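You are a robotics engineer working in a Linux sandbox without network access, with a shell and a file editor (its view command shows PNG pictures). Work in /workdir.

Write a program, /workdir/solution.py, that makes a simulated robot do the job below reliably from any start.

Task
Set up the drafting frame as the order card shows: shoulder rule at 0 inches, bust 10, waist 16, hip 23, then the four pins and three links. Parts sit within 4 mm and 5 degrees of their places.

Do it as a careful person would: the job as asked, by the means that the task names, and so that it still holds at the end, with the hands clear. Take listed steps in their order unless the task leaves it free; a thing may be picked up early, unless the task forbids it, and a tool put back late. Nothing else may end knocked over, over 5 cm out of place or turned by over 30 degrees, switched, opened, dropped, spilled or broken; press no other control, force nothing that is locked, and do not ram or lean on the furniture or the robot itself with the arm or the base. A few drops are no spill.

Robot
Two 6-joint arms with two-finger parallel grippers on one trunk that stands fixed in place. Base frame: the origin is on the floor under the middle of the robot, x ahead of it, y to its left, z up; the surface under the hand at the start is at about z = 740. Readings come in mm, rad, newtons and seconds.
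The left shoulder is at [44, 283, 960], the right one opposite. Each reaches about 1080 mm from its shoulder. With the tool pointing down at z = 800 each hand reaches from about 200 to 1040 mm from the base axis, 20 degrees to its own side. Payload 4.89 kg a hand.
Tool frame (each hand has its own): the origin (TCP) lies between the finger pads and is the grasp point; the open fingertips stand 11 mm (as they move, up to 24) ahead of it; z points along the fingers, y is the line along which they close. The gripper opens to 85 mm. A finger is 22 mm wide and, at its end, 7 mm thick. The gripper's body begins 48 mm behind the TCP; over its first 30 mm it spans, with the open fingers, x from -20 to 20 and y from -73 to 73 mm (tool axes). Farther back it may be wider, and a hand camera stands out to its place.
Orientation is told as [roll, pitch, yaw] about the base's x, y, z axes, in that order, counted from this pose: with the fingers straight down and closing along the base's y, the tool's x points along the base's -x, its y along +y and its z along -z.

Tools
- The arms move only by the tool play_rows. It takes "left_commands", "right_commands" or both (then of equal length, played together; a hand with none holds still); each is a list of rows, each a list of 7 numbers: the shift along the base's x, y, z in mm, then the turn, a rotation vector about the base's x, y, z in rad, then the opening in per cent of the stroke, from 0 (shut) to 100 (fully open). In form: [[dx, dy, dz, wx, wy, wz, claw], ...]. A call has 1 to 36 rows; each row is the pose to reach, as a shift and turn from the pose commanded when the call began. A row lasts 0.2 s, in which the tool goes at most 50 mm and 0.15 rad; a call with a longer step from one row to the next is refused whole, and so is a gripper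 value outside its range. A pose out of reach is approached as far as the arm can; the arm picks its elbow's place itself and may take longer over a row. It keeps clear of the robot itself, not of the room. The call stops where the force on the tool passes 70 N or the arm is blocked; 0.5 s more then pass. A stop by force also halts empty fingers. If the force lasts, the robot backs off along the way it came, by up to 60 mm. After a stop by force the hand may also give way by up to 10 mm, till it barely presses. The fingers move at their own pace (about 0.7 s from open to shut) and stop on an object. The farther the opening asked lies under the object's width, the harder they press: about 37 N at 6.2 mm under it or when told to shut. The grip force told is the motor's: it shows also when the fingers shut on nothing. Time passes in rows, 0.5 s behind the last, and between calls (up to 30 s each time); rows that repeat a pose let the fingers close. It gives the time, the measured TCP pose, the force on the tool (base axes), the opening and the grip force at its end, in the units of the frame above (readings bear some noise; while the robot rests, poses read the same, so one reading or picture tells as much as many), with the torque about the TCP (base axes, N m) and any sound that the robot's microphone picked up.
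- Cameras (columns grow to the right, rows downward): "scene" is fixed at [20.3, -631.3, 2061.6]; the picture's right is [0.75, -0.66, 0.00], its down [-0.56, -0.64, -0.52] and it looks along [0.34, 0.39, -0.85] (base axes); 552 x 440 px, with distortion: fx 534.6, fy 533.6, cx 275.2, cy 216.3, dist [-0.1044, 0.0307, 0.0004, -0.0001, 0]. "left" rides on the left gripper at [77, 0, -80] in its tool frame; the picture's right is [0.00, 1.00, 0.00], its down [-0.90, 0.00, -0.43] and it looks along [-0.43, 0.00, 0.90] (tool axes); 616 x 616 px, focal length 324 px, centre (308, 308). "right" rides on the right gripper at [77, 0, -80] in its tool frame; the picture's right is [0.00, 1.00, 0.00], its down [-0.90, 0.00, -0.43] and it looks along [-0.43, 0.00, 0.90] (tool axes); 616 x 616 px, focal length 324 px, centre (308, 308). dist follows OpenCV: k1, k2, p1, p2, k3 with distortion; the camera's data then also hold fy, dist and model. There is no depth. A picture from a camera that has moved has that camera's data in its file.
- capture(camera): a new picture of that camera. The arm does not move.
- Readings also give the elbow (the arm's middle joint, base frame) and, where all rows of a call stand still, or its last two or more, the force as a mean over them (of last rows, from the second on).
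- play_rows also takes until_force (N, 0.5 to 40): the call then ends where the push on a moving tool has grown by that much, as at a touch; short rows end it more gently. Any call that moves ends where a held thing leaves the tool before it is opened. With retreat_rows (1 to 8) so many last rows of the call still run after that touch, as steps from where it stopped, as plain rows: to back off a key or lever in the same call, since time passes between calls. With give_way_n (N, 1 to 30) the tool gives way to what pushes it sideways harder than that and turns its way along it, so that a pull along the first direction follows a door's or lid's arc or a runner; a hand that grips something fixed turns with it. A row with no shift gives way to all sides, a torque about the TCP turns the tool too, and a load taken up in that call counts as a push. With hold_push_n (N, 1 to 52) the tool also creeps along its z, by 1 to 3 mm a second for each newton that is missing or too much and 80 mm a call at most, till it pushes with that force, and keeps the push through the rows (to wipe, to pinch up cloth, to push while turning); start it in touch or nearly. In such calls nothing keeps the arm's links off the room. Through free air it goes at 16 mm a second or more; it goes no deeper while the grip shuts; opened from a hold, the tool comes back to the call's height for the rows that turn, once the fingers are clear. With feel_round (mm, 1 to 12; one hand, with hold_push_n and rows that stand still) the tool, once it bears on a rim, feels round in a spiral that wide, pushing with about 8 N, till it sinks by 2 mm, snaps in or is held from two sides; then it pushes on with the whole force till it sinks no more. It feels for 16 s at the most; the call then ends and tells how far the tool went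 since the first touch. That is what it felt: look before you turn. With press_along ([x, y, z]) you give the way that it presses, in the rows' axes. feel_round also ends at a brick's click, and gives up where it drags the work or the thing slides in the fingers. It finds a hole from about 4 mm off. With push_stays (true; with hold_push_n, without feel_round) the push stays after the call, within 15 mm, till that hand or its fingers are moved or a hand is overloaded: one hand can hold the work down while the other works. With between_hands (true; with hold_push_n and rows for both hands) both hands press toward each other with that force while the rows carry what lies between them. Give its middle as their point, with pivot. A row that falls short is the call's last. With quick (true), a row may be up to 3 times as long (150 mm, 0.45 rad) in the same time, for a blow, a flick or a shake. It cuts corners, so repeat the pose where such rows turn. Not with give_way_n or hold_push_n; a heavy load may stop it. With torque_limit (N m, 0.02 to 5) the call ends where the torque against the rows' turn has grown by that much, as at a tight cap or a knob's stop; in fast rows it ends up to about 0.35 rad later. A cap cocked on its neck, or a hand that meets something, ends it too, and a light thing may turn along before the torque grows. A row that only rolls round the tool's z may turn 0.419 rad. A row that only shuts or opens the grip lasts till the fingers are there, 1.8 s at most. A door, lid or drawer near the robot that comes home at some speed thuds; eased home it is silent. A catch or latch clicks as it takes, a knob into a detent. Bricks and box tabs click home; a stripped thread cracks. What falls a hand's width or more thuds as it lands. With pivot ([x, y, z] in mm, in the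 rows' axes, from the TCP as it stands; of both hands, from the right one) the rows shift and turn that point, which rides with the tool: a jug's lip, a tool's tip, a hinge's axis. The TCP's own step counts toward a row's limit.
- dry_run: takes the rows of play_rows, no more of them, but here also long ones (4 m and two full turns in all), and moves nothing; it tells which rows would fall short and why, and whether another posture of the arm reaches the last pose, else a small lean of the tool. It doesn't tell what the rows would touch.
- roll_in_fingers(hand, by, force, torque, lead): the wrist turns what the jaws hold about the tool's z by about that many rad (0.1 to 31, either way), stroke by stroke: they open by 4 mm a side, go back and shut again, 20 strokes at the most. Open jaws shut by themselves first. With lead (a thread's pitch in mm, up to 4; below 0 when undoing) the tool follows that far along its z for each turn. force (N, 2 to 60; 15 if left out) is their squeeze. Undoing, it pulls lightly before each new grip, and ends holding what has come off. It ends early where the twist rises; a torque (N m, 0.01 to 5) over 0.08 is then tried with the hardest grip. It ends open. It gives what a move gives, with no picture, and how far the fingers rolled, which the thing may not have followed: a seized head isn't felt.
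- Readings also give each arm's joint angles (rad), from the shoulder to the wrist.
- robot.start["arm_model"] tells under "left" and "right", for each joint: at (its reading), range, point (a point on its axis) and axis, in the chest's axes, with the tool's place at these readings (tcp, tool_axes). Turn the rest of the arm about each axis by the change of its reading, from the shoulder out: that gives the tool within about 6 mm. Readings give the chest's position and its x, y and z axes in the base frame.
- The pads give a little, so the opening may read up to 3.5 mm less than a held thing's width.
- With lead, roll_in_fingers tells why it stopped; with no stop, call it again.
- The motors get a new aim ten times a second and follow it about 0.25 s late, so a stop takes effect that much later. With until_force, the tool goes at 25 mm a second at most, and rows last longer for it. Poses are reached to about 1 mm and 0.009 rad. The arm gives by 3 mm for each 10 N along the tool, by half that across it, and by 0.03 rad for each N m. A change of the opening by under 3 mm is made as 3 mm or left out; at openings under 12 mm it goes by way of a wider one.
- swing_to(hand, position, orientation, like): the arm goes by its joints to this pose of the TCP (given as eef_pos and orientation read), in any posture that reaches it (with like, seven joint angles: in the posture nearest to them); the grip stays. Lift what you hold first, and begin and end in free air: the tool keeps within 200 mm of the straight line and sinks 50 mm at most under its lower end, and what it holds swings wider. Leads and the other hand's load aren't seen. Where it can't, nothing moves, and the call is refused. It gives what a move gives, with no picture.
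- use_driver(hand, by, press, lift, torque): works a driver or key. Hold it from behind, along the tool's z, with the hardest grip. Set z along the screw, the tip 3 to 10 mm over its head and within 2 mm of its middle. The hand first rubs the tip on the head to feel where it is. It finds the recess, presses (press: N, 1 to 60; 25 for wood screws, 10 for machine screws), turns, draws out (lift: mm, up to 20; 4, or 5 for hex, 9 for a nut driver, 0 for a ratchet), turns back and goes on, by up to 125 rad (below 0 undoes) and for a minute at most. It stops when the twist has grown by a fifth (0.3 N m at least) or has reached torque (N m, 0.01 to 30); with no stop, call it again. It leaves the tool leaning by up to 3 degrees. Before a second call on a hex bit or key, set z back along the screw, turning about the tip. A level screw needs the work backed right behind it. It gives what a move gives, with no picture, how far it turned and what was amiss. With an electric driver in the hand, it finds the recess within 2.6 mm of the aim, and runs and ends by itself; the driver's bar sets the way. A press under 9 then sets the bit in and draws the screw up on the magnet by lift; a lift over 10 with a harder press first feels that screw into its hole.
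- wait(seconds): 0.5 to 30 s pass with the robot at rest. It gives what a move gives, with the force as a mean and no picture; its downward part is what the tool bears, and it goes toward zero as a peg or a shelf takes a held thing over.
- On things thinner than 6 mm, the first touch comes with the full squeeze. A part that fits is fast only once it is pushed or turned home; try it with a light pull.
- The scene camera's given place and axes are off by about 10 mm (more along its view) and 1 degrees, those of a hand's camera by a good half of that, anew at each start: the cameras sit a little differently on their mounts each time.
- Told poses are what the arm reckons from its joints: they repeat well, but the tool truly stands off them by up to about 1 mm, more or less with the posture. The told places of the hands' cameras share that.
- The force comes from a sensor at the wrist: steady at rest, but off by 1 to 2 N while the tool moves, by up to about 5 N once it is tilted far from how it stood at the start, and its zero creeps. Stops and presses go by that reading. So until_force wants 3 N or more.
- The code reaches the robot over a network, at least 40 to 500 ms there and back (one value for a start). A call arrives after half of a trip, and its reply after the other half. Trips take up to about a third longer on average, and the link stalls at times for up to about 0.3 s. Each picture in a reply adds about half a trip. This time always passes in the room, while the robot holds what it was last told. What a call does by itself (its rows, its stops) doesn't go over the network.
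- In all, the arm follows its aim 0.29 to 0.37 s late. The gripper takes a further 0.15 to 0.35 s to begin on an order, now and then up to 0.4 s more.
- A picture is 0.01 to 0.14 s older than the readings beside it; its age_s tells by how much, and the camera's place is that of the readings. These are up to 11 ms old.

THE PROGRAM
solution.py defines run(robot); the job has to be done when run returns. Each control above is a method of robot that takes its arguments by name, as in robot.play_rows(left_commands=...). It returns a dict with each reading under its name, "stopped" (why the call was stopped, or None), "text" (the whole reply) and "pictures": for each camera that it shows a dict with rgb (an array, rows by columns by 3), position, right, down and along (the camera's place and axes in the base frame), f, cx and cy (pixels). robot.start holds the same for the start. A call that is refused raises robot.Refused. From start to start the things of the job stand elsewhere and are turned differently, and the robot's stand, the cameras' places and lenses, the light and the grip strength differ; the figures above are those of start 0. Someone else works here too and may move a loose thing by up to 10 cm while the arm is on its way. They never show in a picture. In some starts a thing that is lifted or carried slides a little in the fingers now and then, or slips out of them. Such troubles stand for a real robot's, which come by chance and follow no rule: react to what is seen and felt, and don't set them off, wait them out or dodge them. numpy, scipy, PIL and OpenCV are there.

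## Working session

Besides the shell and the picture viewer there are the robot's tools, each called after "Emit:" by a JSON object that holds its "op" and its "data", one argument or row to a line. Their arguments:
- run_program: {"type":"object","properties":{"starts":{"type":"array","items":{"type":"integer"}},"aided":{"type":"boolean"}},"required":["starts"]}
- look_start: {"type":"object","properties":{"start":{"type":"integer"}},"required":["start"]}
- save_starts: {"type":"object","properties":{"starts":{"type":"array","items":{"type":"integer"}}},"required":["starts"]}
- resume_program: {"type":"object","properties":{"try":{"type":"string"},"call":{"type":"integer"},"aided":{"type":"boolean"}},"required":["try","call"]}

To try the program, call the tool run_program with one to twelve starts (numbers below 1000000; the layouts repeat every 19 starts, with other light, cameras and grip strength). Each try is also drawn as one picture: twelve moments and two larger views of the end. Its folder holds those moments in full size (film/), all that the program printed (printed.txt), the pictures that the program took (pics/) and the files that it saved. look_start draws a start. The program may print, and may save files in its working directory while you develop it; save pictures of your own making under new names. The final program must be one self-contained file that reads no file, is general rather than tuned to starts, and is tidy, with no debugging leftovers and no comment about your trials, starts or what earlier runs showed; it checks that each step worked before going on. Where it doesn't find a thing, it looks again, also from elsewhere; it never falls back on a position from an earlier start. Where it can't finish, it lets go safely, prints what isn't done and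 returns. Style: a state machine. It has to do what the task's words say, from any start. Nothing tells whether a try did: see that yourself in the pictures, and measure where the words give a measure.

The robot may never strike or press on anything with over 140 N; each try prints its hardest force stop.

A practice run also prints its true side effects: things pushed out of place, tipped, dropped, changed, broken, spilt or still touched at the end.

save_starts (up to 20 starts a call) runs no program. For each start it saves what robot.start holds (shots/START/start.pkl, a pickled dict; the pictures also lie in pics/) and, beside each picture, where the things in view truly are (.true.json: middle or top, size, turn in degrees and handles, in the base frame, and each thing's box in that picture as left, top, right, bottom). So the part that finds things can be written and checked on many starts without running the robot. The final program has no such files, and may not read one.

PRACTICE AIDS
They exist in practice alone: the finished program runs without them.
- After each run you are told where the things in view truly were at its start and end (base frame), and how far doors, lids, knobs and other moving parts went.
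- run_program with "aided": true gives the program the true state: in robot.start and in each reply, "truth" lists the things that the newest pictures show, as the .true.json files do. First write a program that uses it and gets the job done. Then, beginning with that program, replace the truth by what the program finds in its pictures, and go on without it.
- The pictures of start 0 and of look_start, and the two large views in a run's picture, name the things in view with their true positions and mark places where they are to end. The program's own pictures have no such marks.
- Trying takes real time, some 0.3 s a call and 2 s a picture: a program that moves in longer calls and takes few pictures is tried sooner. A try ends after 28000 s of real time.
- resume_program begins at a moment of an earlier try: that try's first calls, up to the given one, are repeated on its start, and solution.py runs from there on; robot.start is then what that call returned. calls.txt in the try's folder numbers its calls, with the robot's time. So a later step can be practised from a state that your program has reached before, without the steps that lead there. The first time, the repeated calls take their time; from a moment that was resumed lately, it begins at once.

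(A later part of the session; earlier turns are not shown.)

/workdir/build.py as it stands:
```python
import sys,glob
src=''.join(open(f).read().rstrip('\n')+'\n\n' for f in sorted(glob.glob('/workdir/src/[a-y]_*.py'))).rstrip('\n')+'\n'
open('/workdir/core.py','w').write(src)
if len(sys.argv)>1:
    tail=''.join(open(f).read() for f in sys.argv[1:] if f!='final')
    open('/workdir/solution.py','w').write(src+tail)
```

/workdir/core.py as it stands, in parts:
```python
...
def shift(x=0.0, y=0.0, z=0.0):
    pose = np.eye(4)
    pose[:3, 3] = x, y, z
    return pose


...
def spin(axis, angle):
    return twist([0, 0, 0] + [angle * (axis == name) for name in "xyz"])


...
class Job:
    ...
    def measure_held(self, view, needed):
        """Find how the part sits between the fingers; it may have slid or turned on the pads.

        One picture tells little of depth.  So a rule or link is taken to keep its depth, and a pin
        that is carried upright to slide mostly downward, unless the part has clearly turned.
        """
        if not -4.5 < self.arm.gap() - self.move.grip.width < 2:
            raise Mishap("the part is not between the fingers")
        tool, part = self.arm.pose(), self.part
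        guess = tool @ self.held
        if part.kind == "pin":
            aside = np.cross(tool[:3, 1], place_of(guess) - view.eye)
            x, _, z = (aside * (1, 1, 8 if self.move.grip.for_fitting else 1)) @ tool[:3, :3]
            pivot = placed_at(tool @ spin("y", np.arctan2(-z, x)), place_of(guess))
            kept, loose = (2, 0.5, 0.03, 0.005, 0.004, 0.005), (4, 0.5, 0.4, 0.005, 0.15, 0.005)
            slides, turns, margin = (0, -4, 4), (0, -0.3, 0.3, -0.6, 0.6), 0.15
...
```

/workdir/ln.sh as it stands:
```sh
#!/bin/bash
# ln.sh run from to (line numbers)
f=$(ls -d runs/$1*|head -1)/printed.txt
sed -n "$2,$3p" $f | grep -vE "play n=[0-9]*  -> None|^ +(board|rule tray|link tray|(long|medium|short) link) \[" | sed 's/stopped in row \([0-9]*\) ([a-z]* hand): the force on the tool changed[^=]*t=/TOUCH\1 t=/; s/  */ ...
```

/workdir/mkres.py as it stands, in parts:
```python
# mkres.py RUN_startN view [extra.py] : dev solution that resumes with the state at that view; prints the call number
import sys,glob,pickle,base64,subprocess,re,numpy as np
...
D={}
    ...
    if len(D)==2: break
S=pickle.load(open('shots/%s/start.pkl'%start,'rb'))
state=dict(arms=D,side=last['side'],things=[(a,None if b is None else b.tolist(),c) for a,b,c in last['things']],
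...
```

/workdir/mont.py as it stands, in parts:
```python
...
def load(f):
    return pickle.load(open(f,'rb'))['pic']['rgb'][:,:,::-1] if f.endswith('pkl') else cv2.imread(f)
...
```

```bash
cd /workdir && W=190 ./ln.sh 014_start20 1 60; echo ....; W=190 ./ln.sh 014_start20 194 345
```

```text
CHOOSE t=155
FIND waist rule t=155
 [view 1 left]
 [view 2 left]
 update 4.5s
 waist rule [669.1 388.2 759.4] r[0 0 -1] T [669, 389, 759] turn -91.0 tilt 0
 hip rule [668.1 563.9 757.4] r[0 0.1 0 ] T [668, 564, 757] turn -90.0 tilt 0
PLAN waist rule t=161
 plan 0.1s waist rule None
NUDGE waist rule t=161
nudge: waist rule left tip [128 -2 5] by [-21 114 0] [669.1 388.2 759.4] r[0 0 -1] 0.0s
 play n=6 {'until_force': 4} -> TOUCH6 t=171 tcp [797.9 386.3 787.7] err [0.3 0.3 3.5] [4 3 -2] F [-0.1 -0.3 1.3] gap 0.0
 play n=25 {'until_force': 15} -> None t=177 tcp [777 500.3 785.3] err [0.5 0.2 0 ] [-2 -1 -6] F [0.6 -0.5 0.2] gap 0.0
FIND waist rule t=179
 [view 3 left]
 [view 4 left]
 update 2.9s
 waist rule [669.5 401.8 755.1] r[-34.9 -0.2 0.2] T [669, 401, 755] turn -90.0 tilt 39
 hip rule [667.9 564 756.7] r[-0.1 0 0 ] T [668, 564, 757] turn -90.0 tilt 0
PLAN waist rule t=183
 plan 0.1s waist rule None
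NUDGE waist rule t=183
nudge: waist rule left tip [-129 3 4] by [-60 0 0] [669.5 401.8 755.1] r[-34.9 -0.2 0.2] 0.0s
 play n=6 {'until_force': 4} -> TOUCH6 t=192 tcp [541.4 405.3 783.8] err [0.5 0.9 5.4] [-2 2 -6] F [0.4 0.1 0.5] gap 0.0
 play n=14 {'until_force': 15} -> None t=196 tcp [482.1 405.4 782.9] err [1.2 1.2 1.8] [-2 -4 -5] F [3.1 1.4 4 ] gap 0.0
FIND waist rule t=197
 [view 5 left]
 [view 6 left]
 update 4.8s
 waist rule [611 400.6 754 ] r[-37.1 -0.5 0.6] T [611, 401, 754] turn -90.0 tilt 36
 hip rule [667.9 564 756.9] r[-0.1 0 0 ] T [668, 564, 757] turn -90.0 tilt 0
PLAN waist rule t=203
 plan 0.1s waist rule None
NUDGE waist rule t=203
nudge: waist rule left tip [-129 2 3] by [-110 -1 0] [611 400.6 754 ] r[-37.1 -0.5 0.6] 0.0s
 play n=6 {'until_force': 4} -> TOUCH6 t=214 tcp [482.9 402.9 784.9] err [0.5 0.6 8.4] [1 0 -5] F [0.1 0 0.7] gap 0.0
 play n=24 {'until_force': 15} -> None t=220 tcp [372.9 401.5 782.7] err [0.5 0.3 0.3] [1 0 -5] F [0.1 -0.1 0.9] gap 0.0
FIND waist rule t=222
 [view 7 left]
 [view 8 left]
 update 5.1s
 waist rule [533.8 400.5 753.5] r[-36.2 -0.3 0.5] T [533, 401, 754] turn -90.0 tilt 35
 hip rule [667.9 564.1 756.7] r[-0.1 -0.1 -0.1] T [668, 564, 757] turn -90.0 tilt 0
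PLAN waist rule t=226
 plan 0.1s waist rule None
NUDGE waist rule t=226
nudge: waist rule left tip [-129 2 3] by [110 1 0] [533.8 400.5 753.5] r[-36.2 -0.3 0.5] 0.0s
 play n=6 {'until_force': 4} -> None t=237 tcp [405.2 403.1 777.3] err [0 0.8 0.6] [2 0 -5] F [0.6 0.4 1 ] gap 0.0
 play n=24 {'until_force': 15} -> stopped in row 13 (left hand): the force on the tool passed its limit at 70 N (the readings are from after the stop); the commanded pose is now the measured
....
nudge: waist rule left tip [-129 2 3] by [110 0 0] [558.8 404.8 752.6] r[-25.5 -0.5 0.1] 0.0s
 play n=6 {'until_force': 4} -> TOUCH6 t=416 tcp [429.2 405.6 773.1] err [-1 -1.1 -2.6] [0 2 -6] F [0.9 0 1.1] gap 0.0
 play n=24 {'until_force': 15} -> TOUCH4 t=418 tcp [433.9 406.6 773.4] err [-106.3 -0.3 2.8] [0 -2 -6] F [2.5 -0.2 4.4] gap 0.0
FIND waist rule t=419
 [view 27 left]
 [view 28 left]
 update 3.6s
 waist rule [560.3 407.7 751.5] r[-2 -3.9 0.8] T [560, 408, 752] turn -89.0 tilt 4
 hip rule [668.6 570.2 756.8] r[0 0.1 -1.1] T [669, 570, 757] turn -91.0 tilt 0
PLAN waist rule t=425
 plan 0.1s waist rule cost 9.7 left grip [-90 0 21.8] r[180 0 180] gap 44 pick [560.3 407.7 751.5] r[-2 -3.9 0.8] place [674.3 -88.7 760.2] r[0 0 -89] entry 0.0
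APPROACH waist rule t=425
 [view 29 left]
 refit waist rule [559.7 408.8 752.5] r[0.2 -3.6 0.9] hole:57/1.00 side:153/1.00 T [560, 408, 752] turn -89.0 tilt 4
 refit waist rule [557.8 408.8 752.1] r[0 -0.1 0.6] hole:70/0.19 side:161/0.80 T [560, 408, 752] turn -89.0 tilt 4
 refit waist rule [557.9 408.8 751 ] r[0 -0.1 0.8] hole:70/0.26 side:161/0.80 T [560, 408, 752] turn -89.0 tilt 4
GRASP waist rule t=431
 play n=11 {'until_force': 6} -> None t=436 tcp [467.4 407.1 766.3] err [-1.1 -0.1 -2.3] [4 -4 -9] F [1 -0.4 0.3] gap 44.3
 [view 30 left]
 held [1.5 0.8 1.8] r[-0.2 0.2 0.4] | world [559.8 408.8 777.2] r[0.1 -3.3 0.8] | hole:28/1.00 side:73/1.00 1/1.00 T [560, 408, 777] turn -89.0 tilt 3
CARRY waist rule t=440
ALIGN waist rule t=446
 [view 31 left]
 held [1.6 0.6 1.9] r[-0.3 0.1 0.3] | world [673.5 -88.6 767.5] r[0.4 0.1 -89.2] | hole:28/1.00 side:74/0.99 1/0.99 T [673, -89, 767] turn -179.0 tilt 0
 misfit [0.57 1.42] [-0.1 -0.9 1.3] r[0.4 0.1 -0.1]
LOWER waist rule t=446
 play n=5 {'until_force': 6} -> None t=448 tcp [672 3.1 778.8] err [-0.6 0.3 -1.5] [0 -5 -0] F [0.2 0.2 2.9] gap 31.9
 [view 32 left]
 held [1.5 0.6 1.7] r[-0.3 0.2 0.3] | world [673.4 -88.5 759.4] r[0.2 0.1 -89.2] | hole:28/1.00 side:73/0.99 1/0.99 T [673, -89, 759] turn -179.0 tilt 0
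 misfit [0.57 -0.71] [-0.2 -0.9 -0.8] r[0.2 0.1 -0.2]
RELEASE waist rule t=448
VERIFY waist rule t=454
 [view 33 left]
 refit waist rule [673.2 -88.2 759.7] r[0.5 0.2 -89.2] hole:70/1.00 side:158/0.99 T [673, -89, 759] turn -179.0 tilt 0
 refit waist rule [673.2 -88.2 759.8] r[0 0.1 -89.2] hole:69/1.00 side:158/0.99 T [673, -89, 759] turn -179.0 tilt 0
 refit waist rule [673.2 -88.2 759.8] r[0 0.1 -89.2] hole:69/1.00 side:158/0.99 T [673, -89, 759] turn -179.0 tilt 0
PLAN waist rule t=454
 plan 0.0s waist rule cost 0.2 left grip [-68.8 0 19.8] r[180 0 180] gap 48 pick [673.2 -88.2 759.8] r[0 0.1 -89.2] place [681.1 -52.9 760.2] r[0 0 1] entry 15.0
APPROACH waist rule t=454
 [view 34 left]
 refit waist rule [673.5 -88.5 759.4] r[1.3 0.1 -89.2] hole:70/1.00 near end:14/1.00 side:168/0.99 T [673, -89, 759] turn -179.0 tilt 0
 refit waist rule [673.5 -88.5 759.6] r[0 0 -89.2] hole:70/1.00 near end:14/1.00 side:166/0.98 T [673, -89, 759] turn -179.0 tilt 0
 refit waist rule [673.5 -88.5 759.6] r[0 0 -89.2] hole:70/1.00 near end:14/1.00 side:166/0.98 T [673, -89, 759] turn -179.0 tilt 0
GRASP waist rule t=456
 play n=11 {'until_force': 6} -> None t=461 tcp [671.6 -19.9 776.5] err [-0.9 -0.1 -3 ] [-3 -7 -5] F [0.5 -0.1 0.6] gap 48.3
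 [view 35 left]
 held [0 0.7 2.5] r[-0.2 -0.4 0.5] | world [672.5 -88.2 784.9] r[-0.1 -0.1 -89 ] | hole:28/1.00 near end:14/1.00 side:84/0.98 1/0.98 T [672, -88, 784] turn -179.0 tilt 0
CARRY waist rule t=465
ALIGN waist rule t=470
 [view 36 left]
 held [0 0.4 2.3] r[-0.1 -0.3 0.3] | world [680.2 -53.1 782.6] r[0.1 -0.2 0.5] | hole:28/1.00 near end:14/1.00 side:84/0.98 1/0.98 T [680, -53, 781] turn -89.0 tilt 0
 site [-0.1 0.1 -0.7] r[0 0 0] cloth:72/0.97 scale:56/0.93 ticks:60/1.00
 misfit [1.27 1.73] [-0.9 -0.3 2.1] r[0.1 -0.2 -0.5]
 [view 37 left]
 held [0.1 0.6 2.2] r[-0.1 -0.5 0.4] | world [681 -52.8 779.7] r[0.1 -0.1 0.9] | hole:28/1.00 near end:14/1.00 side:86/0.95 1/0.97 T [681, -53, 779] turn -89.0 tilt 0
 site [-0.4 0 -0.8] r[0 0 0] cloth:71/0.94 scale:54/0.94 ticks:58/1.00
 misfit [0.48 -0.93] [0.2 0.1 -0.8] r[0.1 -0.1 -0.1]
LOWER waist rule t=476
 play n=10 {'until_force': 6} -> None t=480 tcp [612.4 -54.4 777.5] err [0.1 -0.3 1.1] [1 -6 -3] F [1.7 -0.4 1.1] gap 31.9
 [view 38 left]
 held [0.1 0.6 2.1] r[0.1 -0.3 0.4] | world [681.2 -53.1 759.8] r[0.2 -0.3 0.9] | hole:28/0.93 near end:14/0.93 side:85/0.96 1/0.93 T [681, -53, 759] turn -89.0 tilt 0
 misfit [0.44 -0.2 ] [0.4 -0.3 0.4] r[0.2 -0.3 -0.1]
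RELEASE waist rule t=480
VERIFY waist rule t=485
 [view 39 left]
 site [-0.3 0.2 -0.8] r[0 0 0] cloth:101/0.95 scale:85/0.94 ticks:80/1.00
 refit waist rule [680.8 -53.1 759.4] r[0 0 0.9] hole:70/1.00 near end:14/0.93 side:170/0.95 T [681, -53, 759] turn -89.0 tilt 0
 refit waist rule [680.9 -53 759.4] r[0.1 0.2 0.9] hole:70/1.00 near end:14/0.93 side:170/0.97 T [681, -53, 759] turn -89.0 tilt 0
 refit waist rule [680.9 -53.1 759.4] r[0.1 0.2 0.9] hole:70/1.00 near end:14/0.93 side:170/0.97 T [681, -53, 759] turn -89.0 tilt 0
 misfit [0.13 0.04] [0 -0.4 0 ] r[0 0 -0.1]
 refit waist rule [680.9 -53.1 759.4] r[0 0.1 0.9] hole:70/0.99 near end:14/0.93 side:170/0.96 T [681, -53, 759] turn -89.0 tilt 0
 skew waist 0.3
CHOOSE t=485
PLAN hip rule t=485
 plan 0.0s hip rule cost 1.9 left grip [-68.8 0 21.8] r[180 0 180] gap 44 pick [668.6 570.2 756.8] r[0 0.1 -1.1] place [684.1 -230.6 760.2] r[0 0 1] entry 15.0
APPROACH hip rule t=485
 [view 40 left]
 refit hip rule [668.7 571 757.3] r[3.3 -0.1 -1 ] hole:74/1.00 near end:14/1.00 side:171/1.00 T [669, 571, 757] turn -91.0 tilt 0
 refit hip rule [668.7 570.7 757.7] r[0 0.1 -1 ] hole:74/1.00 near end:14/1.00 side:170/1.00 T [669, 571, 757] turn -91.0 tilt 0
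 refit hip rule [668.7 570.7 757.7] r[0 0.1 -1 ] hole:74/0.99 near end:14/1.00 side:170/1.00 T [669, 571, 757] turn -91.0 tilt 0
GRASP hip rule t=490
 play n=11 {'until_force': 6} -> None t=495 tcp [599.9 571.6 778.6] err [-0.1 -0.4 -0.9] [0 -1 -1] F [0.8 0.1 0.4] gap 44.3
 [view 41 left]
 held [0.1 0.3 1.4] r[0.2 -0.4 0.1] | world [668.5 570.9 784.2] r[0.2 -0.3 -1 ] | hole:28/1.00 near end:14/1.00 side:89/1.00 1/1.00 T [668, 570, 783] turn -91.0 tilt 0
CARRY hip rule t=499
ALIGN hip rule t=508
 [view 42 left]
 held [0.1 0.3 1.2] r[0.3 -0.4 0.1] | world [683.9 -230.4 783.9] r[0.3 0.2 0.9] | hole:28/1.00 near end:14/1.00 side:89/0.99 1/0.99 T [684, -231, 783] turn -89.0 tilt 1
 site [-0.2 0.8 -1.3] r[0 0 0.2] cloth:55/0.82 end:13/1.00 scale:27/0.96 ticks:32/1.00
 misfit [0.15 4.6 ] [0 -0.6 4 ] r[0.3 0.2 -0.3]
LOWER hip rule t=508
 play n=12 {'until_force': 6} -> None t=512 tcp [615.3 -231.8 780.7] err [0 0 1.9] [3 -7 -1] F [-0.7 0.9 4.2] gap 31.9
 [view 43 left]
 held [0.1 0.2 1.1] r[0.3 -0.2 0.1] | world [684.2 -230.7 760 ] r[0.3 -0.2 0.9] | hole:28/0.89 near end:14/1.00 side:89/1.00 1/0.93 T [684, -231, 759] turn -89.0 tilt 0
 misfit [0.45 0.77] [0.3 -0.8 1.1] r[0.3 -0.2 -0.2]
RELEASE hip rule t=512
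VERIFY hip rule t=518
 [view 44 left]
 site [-0.2 0.4 -1.2] r[0 0 0.2] cloth:105/0.85 end:14/1.00 scale:46/0.96 ticks:40/1.00
 refit hip rule [684.2 -230.9 759.1] r[0 0 0.9] hole:79/1.00 near end:14/1.00 side:172/0.95 T [684, -231, 759] turn -89.0 tilt 0
 refit hip rule [684.1 -230.9 759.6] r[0.1 0.2 0.9] hole:79/1.00 near end:14/1.00 side:172/0.99 T [684, -231, 759] turn -89.0 tilt 0
 refit hip rule [684.1 -230.9 759.7] r[0.1 0.2 0.9] hole:79/1.00 near end:14/1.00 side:172/0.99 T [684, -231, 759] turn -89.0 tilt 0
 misfit [0.3 0.13] [0.2 -0.7 0.1] r[0 0 -0.2]
 refit hip rule [684.1 -230.9 759.6] r[0 0.1 0.9] hole:78/1.00 near end:14/1.00 side:172/0.98 T [684, -231, 759] turn -89.0 tilt 0
 skew hip 0.4
CHOOSE t=518
FIND shoulder pin t=518
 [view 45 right]
 [view 46 right]
 update 2.2s
 update 1.1s
 pin [528.9 -457.1 761.7] r[0 0 1] [0 0 1] T [624, -539, 748] turn 7.0 tilt 90
 pin [708.7 -454 761.9] r[0 0 1] [0 0 1] T [708, -454, 768] turn 91.0 tilt 0
 pin [803 -574.7 754.4] r[0 0 -0] [0 0 1] T [802, -574, 761] turn 76.0 tilt 0
 pin [624.4 -532.6 748.4] r[1.5 90 -81.6] [0.12 -0.99 0 ] T [624, -539, 748] turn 7.0 tilt 90
PLAN shoulder pin t=531
 plan 1.5s pin cost 6.9 right grip [0 0 19.8] r[180 0 180] gap 32 pick [803 -574.7 754.4] r[0 0 -15] place [731.2 102.2 769.5] r[0 0 30.2] entry 9.0
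 plan 1.4s pin cost 6.8 right grip [0 0 19.8] r[180 0 180] gap 32 pick [708.7 -454 761.9] r[0 0 -14] place [731.2 102.2 769.5] r[0 0 30.2] entry 9.0
 plan 0.2s pin cost 3.6 left grip [-5.6 0 22.2] r[180 26 180] gap 32 pick [528.9 -457.1 761.7] r[0 0 -89] place [756.6 355.2 769.5] r[0 0 -0.1] entry 9.0
APPROACH shoulder pin t=524
 [view 47 left]
 refit pin [534.2 -462.7 762.9] r[0 0 1.9] collar:41/0.05 inner:30/0.33 shaft:24/0.38 tip:10/0.00 T [528, -457, 768] turn 91.0 tilt 0
shoulder pin: it is no longer where it was
RECOVER shoulder pin t=547
FIND shoulder pin t=551
 [view 48 right]
 [view 49 right]
 update 0.2s
```

```bash
cd /workdir && sed -n 150,170p src/c_arm.py; sed -n 1,45p src/d_bench.py
```

```text
    def set_gap(self, gap):
        if abs(gap - self.opening) > 0.5:
            self.opening = gap
            self.play([self.commanded()] * 2)

    def view_pose(self, target, range_, yaw=0.0, lean=-10 * DEGREE, roll=0.0, above=15 * DEGREE):
        """A reachable pose that shows a target at a range, so far above the picture's middle."""
        out = unit((np.asarray(target) - self.base) * (1, 1, 0))
        for nearer, stretch in itertools.product((1.0, 0.8), np.arange(0, 46, 7.5) * DEGREE):
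            tool = (twist([0, 0, 0, *(stretch * np.cross(out, [0, 0, 1]))])
                    @ pointing_down(yaw, lean) @ spin("x", roll))
            sight = moved(CAMERA_MOUNT, nearer * range_ * np.array([0, -np.sin(above), np.cos(above)]))
            tool = placed_at(tool, target - moved(tool, sight))
            if self.spare_reach(tool) > 15:
                return tool
        return None


# ------------------------------------------------------------------ the things on the bench

class Thing:
    """A part or a fixture; its pose is None as long as it is not known."""

    def __init__(self, name, kind, shape, pose=None):
        self.name, self.kind, self.shape, self.pose = name, kind, shape, pose
        self.placed = False

    def boxes(self):
        return [] if self.pose is None else self.shape.boxes(self.pose)


def footprint(part, pose, narrower=0.0):
    """Points all over the underside of a rule or link."""
    x, y, z = part.shape.half - (narrower, narrower, 0)
    return moved(pose, [(u, v, -z) for u in np.linspace(-x, x, 65) for v in (-y, 0, y)])


def pin_spread(pose, far):
    """How far off the pose of a pin at rest may be, in its own axes; a lying pin's x points down."""
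    if abs(pose[2, 2]) > 0.7:
        return far, far, 0.5, 0.003, 0.003, 0.001
    return 0.5, far, far, 0.1 * far, 0.003, 0.001


def silhouette_overlap(view, gold, counted, pose):
    """Common and joint area of a pin's outline and the gold around it; uncounted pixels weigh little."""
    hulls = [pixels for _, pixels in PIN.hulls(view, pose)]
    if not view.sees(place_of(pose)[None])[0]:
        return 0, 0
    pixels, depth = view.project(place_of(pose))
    radius = int(34 * view.focal / depth)
    left, top = np.maximum(pixels.astype(int) - radius, 0)
    window = np.s_[top:int(pixels[1]) + radius, left:int(pixels[0]) + radius]
    drawn = np.zeros(gold[window].shape, np.uint8)
    for hull in hulls:
        cv2.fillConvexPoly(drawn, np.round(8 * (hull - (left, top))).astype(np.int32), 1, shift=3)
    untold = drawn & ~counted[window] & ~gold[window]
    return (drawn & gold[window]).sum(), (drawn | gold[window]).sum() - 0.7 * untold.sum()


def unlikeness(view, box, top):
    """How much each pixel on the top of a rule differs in colour from what is usual around it."""
```

```bash
cd /workdir && grep -n "^[A-Z]* medium link" runs/014_start20/printed.txt | head -5; W=170 ./ln.sh 014_start20 690 760 | grep -v "update\|view"; echo ...; W=190 ./ln.sh 014_start20 905 1000
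```

```text
906:PLAN medium link t=1001
908:APPROACH medium link t=948
913:GRASP medium link t=1009
920:CARRY medium link t=1017
921:ALIGN medium link t=1022
hip pin: it was not found
RECOVER hip pin t=888
FIND hip pin t=890
 pin [529.1 -457.3 761.7] r[0 0 0.9] [0 0 1] 
PLAN hip pin t=900
 plan 0.0s pin cost 0.4 right grip [0 0 19.8] r[180 0 180] gap 32 pick [529.1 -457.3 761.7] r[0 0 -14.1] place [832.8 -229 769.5] r[0 0 -0.1] entry 9.0
APPROACH hip pin t=900
 refit pin [529.1 -456.9 761.4] r[-0.1 0 0.9] collar:50/0.98 inner:35/1.00 shaft:12/1.00 tip:6/1.00 T [528, -457, 768] turn 91.0 tilt 0
GRASP hip pin t=904
 play n=11 {'until_force': 6} -> None t=908 tcp [528.9 -456.7 780.9] err [-0.2 0.2 -0.3] [6 -1 2] F [0.5 -0.6 0.9] gap 31.9
...
CHOOSE t=1001
PLAN medium link t=1001
 plan 0.0s medium link cost 2.5 right grip [-15.7 0 20.8] r[180 0 180] gap 28 pick [653.6 -411.8 761.5] r[0 0 1.9] place [795.5 -141.2 780.7] r[0 0 -65.8] entry 23.0
APPROACH medium link t=948
 [view 136 right]
 refit medium link [648.1 -408.7 760.6] r[3.1 -0.3 1 ] far end:23/0.83 near end:23/0.91 side:140/0.99 T [648, -409, 760] turn 1.0 tilt 0
 refit medium link [648.2 -408.9 760.8] r[0 -0.1 1 ] far end:23/0.78 near end:23/0.87 side:140/0.99 T [648, -409, 760] turn 1.0 tilt 0
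 refit medium link [648.2 -408.9 760.8] r[0 -0.1 1 ] far end:23/0.78 near end:23/0.87 side:140/0.99 T [648, -409, 760] turn 1.0 tilt 0
GRASP medium link t=1009
 play n=11 {'until_force': 6} -> None t=1014 tcp [632.3 -409.1 781.7] err [-0.1 0.1 0.1] [0 1 0] F [0.5 -0.3 0.6] gap 28.3
 [view 137 right]
 held [-0.1 0.1 0.2] r[0.1 -0.5 0.1] | world [647.8 -409.1 787.3] r[0.1 -0.4 1.1] | far end:7/1.00 near end:23/0.61 side:100/1.00 8/0.82 T [647, -409, 787] turn 1.0 tilt 0
CARRY medium link t=1017
ALIGN medium link t=1022
 [view 138 right]
 held [-0.2 0.1 0.3] r[0.2 -0.3 0.1] | world [794.7 -141.4 812.4] r[0 -0.1 -66.5] | far end:7/1.00 near end:23/0.96 side:100/0.87 1/0.89 T [795, -141, 812] turn -67.0 tilt 0
 site [-0.5 -1.3 1.1] r[0 0 0] far end:14/1.00 hole:70/1.00 side:94/0.91
 misfit [1.43 3.04] [0.7 1.1 2.8] r[0 -0.1 0.2]
 [view 139 right]
 held [0 0.1 0.5] r[0.3 -0.4 0 ] | world [793.3 -141.6 810.1] r[0.3 -0.1 -67.1] | far end:7/1.00 near end:23/0.96 side:101/0.91 1/0.92 T [793, -142, 809] turn -67.0 tilt 0
 site [-0.4 -0.9 1.1] r[0 0 0] far end:14/1.00 hole:70/1.00 side:95/0.94
 misfit [1.09 0.6 ] [0.2 -0.6 0.5] r[0.3 -0.1 -0.3]
 [view 140 right]
 held [0 0.1 0.6] r[0.4 -0.2 0 ] | world [793.7 -140.9 809.4] r[0.1 0.5 -66.5] | far end:7/1.00 near end:23/0.91 side:101/0.93 1/0.93 T [793, -141, 808] turn -67.0 tilt 1
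 site [-0.4 -1 1.1] r[0 0 0] far end:14/1.00 hole:70/1.00 side:94/0.94
 misfit [0.49 0.58] [-0.2 0.1 -0.2] r[0.1 0.5 0.2]
LOWER medium link t=1029
 play n=14 {'until_force': 6} -> TOUCH12 t=1032 tcp [788.1 -126.6 810.1] err [0.5 0.3 11 ] [-14 -8 2] F [0.6 0.1 2 ] gap 19.9
 [view 141 right]
 held [0.1 0 1.8] r[0.4 -5.1 -0.1] | world [794.3 -141.3 791.3] r[0.2 -5.7 -66.8] | near end:23/0.91 side:92/0.70 8/0.75 T [794, -141, 791] turn -67.0 tilt 7
 misfit [0.64 20.34] [0.4 0.6 10.7] r[0.2 -5.7 0 ]
ALIGN medium link t=1035
 [view 142 right]
 held [0 0 1.8] r[0.4 -5.6 -0.1] | world [793.7 -141.2 810.3] r[-0.1 -5.1 -66.7] | near end:23/0.87 side:90/0.84 1/0.85 T [794, -141, 810] turn -67.0 tilt 6
 site [-0.7 -1 1 ] r[0 0 0] far end:14/1.00 hole:70/1.00 side:98/0.90
 misfit [0.03 9.48] [0.3 0 0.8] r[-0.1 -5.1 0 ]
 [view 143 right]
 held [-0.1 0 1.7] r[0.4 -5.5 -0.1] | world [793.4 -140.6 809.2] r[0 0.3 -66.7] | near end:23/1.00 side:91/0.82 1/0.87 T [793, -140, 809] turn -67.0 tilt 0
 site [-0.5 -0.9 0.9] r[0 0 0] far end:14/1.00 hole:70/1.00 side:105/0.92
 misfit [0.14 0.27] [-0.6 -0.1 -0.2] r[0 0.3 0 ]
LOWER medium link t=1036
 play n=14 {'until_force': 6} -> TOUCH10 t=1040 tcp [788.6 -128.1 813.2] err [0.6 0.1 13.9] [-6 1 -2] F [0.1 -0.4 0.5] gap 19.9
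 [view 144 right]
 held [0.1 0 2.8] r[0.5 -9.5 -0.1] | world [794.2 -141.1 794.1] r[-0.2 -4.2 -66.8] | near end:23/0.87 side:86/0.66 8/0.71 T [794, -141, 795] turn -67.0 tilt 5
 misfit [0.45 20.76] [0.2 0.4 13.7] r[-0.2 -4.2 -0.1]
ALIGN medium link t=1042
 [view 145 right]
 held [-0.2 0 2.9] r[0.5 -10 0 ] | world [793.1 -141 811.1] r[0.2 -4.1 -66.8] | near end:23/0.96 side:86/0.76 1/0.81 T [793, -141, 811] turn -67.0 tilt 5
 site [-0.6 -0.9 1.1] r[0 0 0] far end:14/1.00 hole:70/1.00 side:106/0.93
 misfit [2.19 8.5 ] [-0.3 -1.4 1.6] r[0.2 -4.1 -0.5]
 [view 146 right]
 held [-0.1 0 3 ] r[0.5 -9.9 -0.1] | world [794.9 -140.8 810.1] r[0.1 0.1 -66.3] | near end:23/1.00 side:85/0.73 8/0.81 T [795, -141, 810] turn -66.0 tilt 1
 site [-0.5 -0.9 1 ] r[0 0 0] far end:14/1.00 hole:70/1.00 side:114/0.89
 misfit [0.46 0.71] [0.3 0.3 0.6] r[0.1 0.1 -0.1]
LOWER medium link t=1048
 play n=14 {'until_force': 6} -> None t=1052 tcp [790.3 -129.2 799.4] err [0.6 0.1 1.1] [4 0 1] F [0.4 -0.6 2.3] gap 19.9
 [view 147 right]
 held [0 0 3.1] r[0.4 -9.9 0 ] | world [795.3 -140.6 779.1] r[0 0.3 -66.3] | near end:18/0.83 side:85/0.55 8/0.62 T [795, -140, 779] turn -66.0 tilt 0
 misfit [0.77 -0.91] [0.3 0.7 -1.4] r[0 0.3 0 ]
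RELEASE medium link t=1052
VERIFY medium link t=1058
 [view 148 right]
 site [-0.5 -0.9 0.9] r[0 0 0] far end:14/1.00 hole:70/0.99 side:138/0.91
 refit medium link [795.4 -140.6 780.3] r[0 0 -65.9] far end:13/0.77 near end:23/0.74 side:140/0.63 T [795, -140, 778] turn -66.0 tilt 0
 refit medium link [795.5 -140.8 779.9] r[0 0.3 -65.9] far end:13/0.92 near end:23/0.74 side:140/0.62 T [795, -140, 778] turn -66.0 tilt 0
 refit medium link [796.1 -141.1 785.2] r[0.2 2.9 -66.2] far end:12/0.25 near end:23/0.74 side:140/0.53 T [795, -140, 778] turn -66.0 tilt 0
 misfit [3.16 -0.02] [0.3 1.7 -0.1] r[0 0 0.9]
 [view 149 right]
 site [-0.6 -1 0.9] r[0 0 0] far end:28/1.00 hole:138/0.97 side:183/0.92
 refit medium link [795.2 -140.7 780.1] r[0 0 -65.9] far end:28/0.61 near end:43/0.86 side:278/0.54 T [795, -140, 778] turn -66.0 tilt 0
 refit medium link [795.2 -140.4 779.1] r[-0.7 -0.1 -65.9] far end:29/0.79 near end:43/0.84 side:278/0.57 T [795, -140, 778] turn -66.0 tilt 0
 refit medium link [795.2 -140.4 779.2] r[-0.7 -0.1 -65.9] far end:29/0.83 near end:43/0.84 side:278/0.56 T [795, -140, 778] turn -66.0 tilt 0
 misfit [3.04 -0.24] [0.4 1.6 -0.2] r[0 0 0.9]
medium link: it is not seated
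RECOVER medium link t=1062
FIND medium link t=1064
 [view 150 right]
 [view 151 right]
 update 0.7s
PLAN medium link t=1068
 plan 0.0s medium link cost 0.9 right grip [-0.8 0 22.6] r[180 -12 180] gap 36 pick [795.5 -140.7 779 ] r[0 0 -65.8] place [794.7 -141.1 779.5] r[0 0 -66.7] entry 23.0
```

```bash
cd /workdir && for d in runs/009* runs/010* runs/011*; do echo "$d: $(grep -E '^[a-z ]*: .*(left the tool|not between|no longer)' $d/printed.txt | sed 's/stopped in row [0-9]* //; s/; the comm.*//; s/(.*hand): //; s/the held thing left the tool.*/DROP/; s/it is no longer where it was/MOVED/; s/the part is not between the fingers/DROP2/' | tr '\n' ';' | cut -c1-220)"; done; cat stress.py; grep -n "board \[" runs/011_start20/printed.txt | head
```

```text
runs/009_start10: hip rule: MOVED;bust pin: DROP2;
runs/009_start2: shoulder pin: DROP;
runs/009_start3: waist pin: MOVED;hip pin: DROP;medium link: DROP;medium link: DROP;short link: DROP;
runs/009_start4: 
runs/009_start5: long link: MOVED;
runs/009_start6: 
runs/009_start7: waist rule: DROP;medium link: MOVED;short link: DROP;
runs/009_start8: 
runs/010_start11: 
runs/010_start12: hip rule: DROP;hip pin: DROP2;medium link: DROP;short link: DROP;short link: DROP;
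runs/010_start13: shoulder rule: DROP;
runs/010_start14: 
runs/010_start15: 
runs/010_start16: 
runs/010_start17: short link: MOVED;
runs/010_start18: 
runs/011_start20: waist rule: DROP;
runs/011_start21: bust pin: DROP;hip pin: MOVED;
runs/011_start22: short link: MOVED;
runs/011_start28: 
runs/011_start30: bust pin: MOVED;
runs/011_start31: 
runs/011_start32: waist rule: DROP;hip rule: DROP;hip pin: DROP;hip pin: DROP;hip pin: MOVED;
runs/011_start35: 
runs/011_start36: 
runs/011_start41: 
runs/011_start48: bust rule: DROP;shoulder pin: DROP;bust pin: DROP;bust pin: DROP;medium link: DROP;
runs/011_start50: 

# ======================= STRESS: drop parts on purpose to practise the recovery
SP = dict(rule=0.0, pin=0.0, link=0.0)
_carry = Job.carry
def carry(self):
    rng = DEV.setdefault('rng', np.random.default_rng(int(abs(self.bench.board.pose[0, 3]) * 1000) + SEED))
    n = DEV.setdefault('drops', {})
    if n.get(self.step.name, 0) >= MAXD or rng.random() > SP[self.part.kind] or distance(self.move.pick, self.move.place) < 60:
        return _carry(self)
    n[self.step.name] = n.get(self.step.name, 0) + 1
    self.target = self.move.place
    goal = raised(self.tool_at_target(), self.move.site.entry + HOVER + 4)
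    way = self.planner.route(self.arm, goal, self.part, self.held)
    if way is None: raise Mishap('no free way')
    ys = np.array([moved(inverse(self.bench.board.pose), place_of(t @ self.held))[1] for t in way])
    w = np.ones(len(way))
    for y in [station_y(i) for i in RULE_INCHES.values()] + [-345, 345]: w += BIAS * (np.abs(ys - y) < 28)
    w[-1] = 0
    k = rng.choice(len(way), p=w / w.sum())
    print('drop: %s at y %.0f' % (self.step.name, ys[k]))
    self.check(self.arm.follow(way[:k + 1], 28.0, 0.1))
    self.arm.opening = self.move.grip.width + 14
    self.arm.play([way[k], way[k], way[min(k + 1, len(way) - 1)], way[min(k + 1, len(way) - 1)]])
    self.last_seen, self.held, self.move = place_of(way[k] @ self.held), None, None
    self.step.mishaps -= 1
    raise Mishap('DROPPED')
Job.carry = carry
13:    board [671.5  61.4 754.6] r[0. 0. 1.] TRUE [671.0, 61.0, 754.0] turn -89.0 tilt 0
24:    board [671.8  61.3 755.2] r[0. 0. 1.] TRUE [671.0, 61.0, 754.0] turn -89.0 tilt 0
```

```bash
cd /workdir && python3 - <<'E'
s=open('mkres.py').read()
s=s.replace("S=pickle.load(","""from core import shift,spin
B=re.findall(r'^    board \\[([^]]*)\\] r\\[([^]]*)\\]',open(run+'/printed.txt').read(),re.M)
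for side,(p,r) in zip(('right','left'),B[-2:]):
    if side!=last['side'] and side in D and np.linalg.norm(np.array(D[side][1])[:3,3]-np.array(p.split(),float))>0.2:
        D[side]=(D[side][0],(shift(*map(float,p.split()))@spin('z',np.radians(float(r.split()[2])))).tolist())
S=pickle.load(""",1)
open('mkres.py','w').write(s)
E
python3 build.py; grep -n "left the tool" runs/011_start21/printed.txt | cut -c1-100; W=170 ./ln.sh 011_start21 $(grep -n "^bust pin: .*left the tool" runs/011_start21/printed.txt | head -1 | cut -d: -f1) +22
```

```text
282:    play n=25  -> stopped in row 25 (right hand): the held thing left the tool; the commanded po
283:bust pin: stopped in row 25 (right hand): the held thing left the tool; the commanded pose is no
bust pin: stopped in row 25 (right hand): the held thing left the tool; the commanded pose is now the measured one
RECOVER bust pin t=271
FIND bust pin t=275
 [view 55 right]
 [view 56 right]
 update 0.0s
 pin [417.9 -461 748.7] r[-2.8 90 175 ] [-1 0.04 0 ] T [410, -461, 748] turn -91.0 tilt 90
 pin [554.6 -509.4 754.7] r[0 0 0] [0 0 1] T [554, -510, 761] turn -4.0 tilt 0
 update 1.2s
 pin [417.9 -461 748.7] r[-2.8 90 175 ] [-1 0.04 0 ] T [410, -461, 748] turn -91.0 tilt 90
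 pin [554.6 -509.4 754.7] r[0 0 0] [0 0 1] T [554, -510, 761] turn -4.0 tilt 0
PLAN bust pin t=279
 plan 0.2s pin cost 1.6 right grip [4 0 19.8] r[180 0 180] gap 32 pick [554.6 -509.4 754.7] r[0 0 -90] place [742.6 102.5 770.3] r[0 0 32.5] entry 9.0
APPROACH bust pin t=279
 [view 57 right]
 refit pin [553.9 -510 754.5] r[0 0 -0] collar:47/0.96 inner:34/1.00 shaft:9/1.00 tip:5/1.00 T [554, -510, 761] turn -4.0 tilt 0
GRASP bust pin t=285
```

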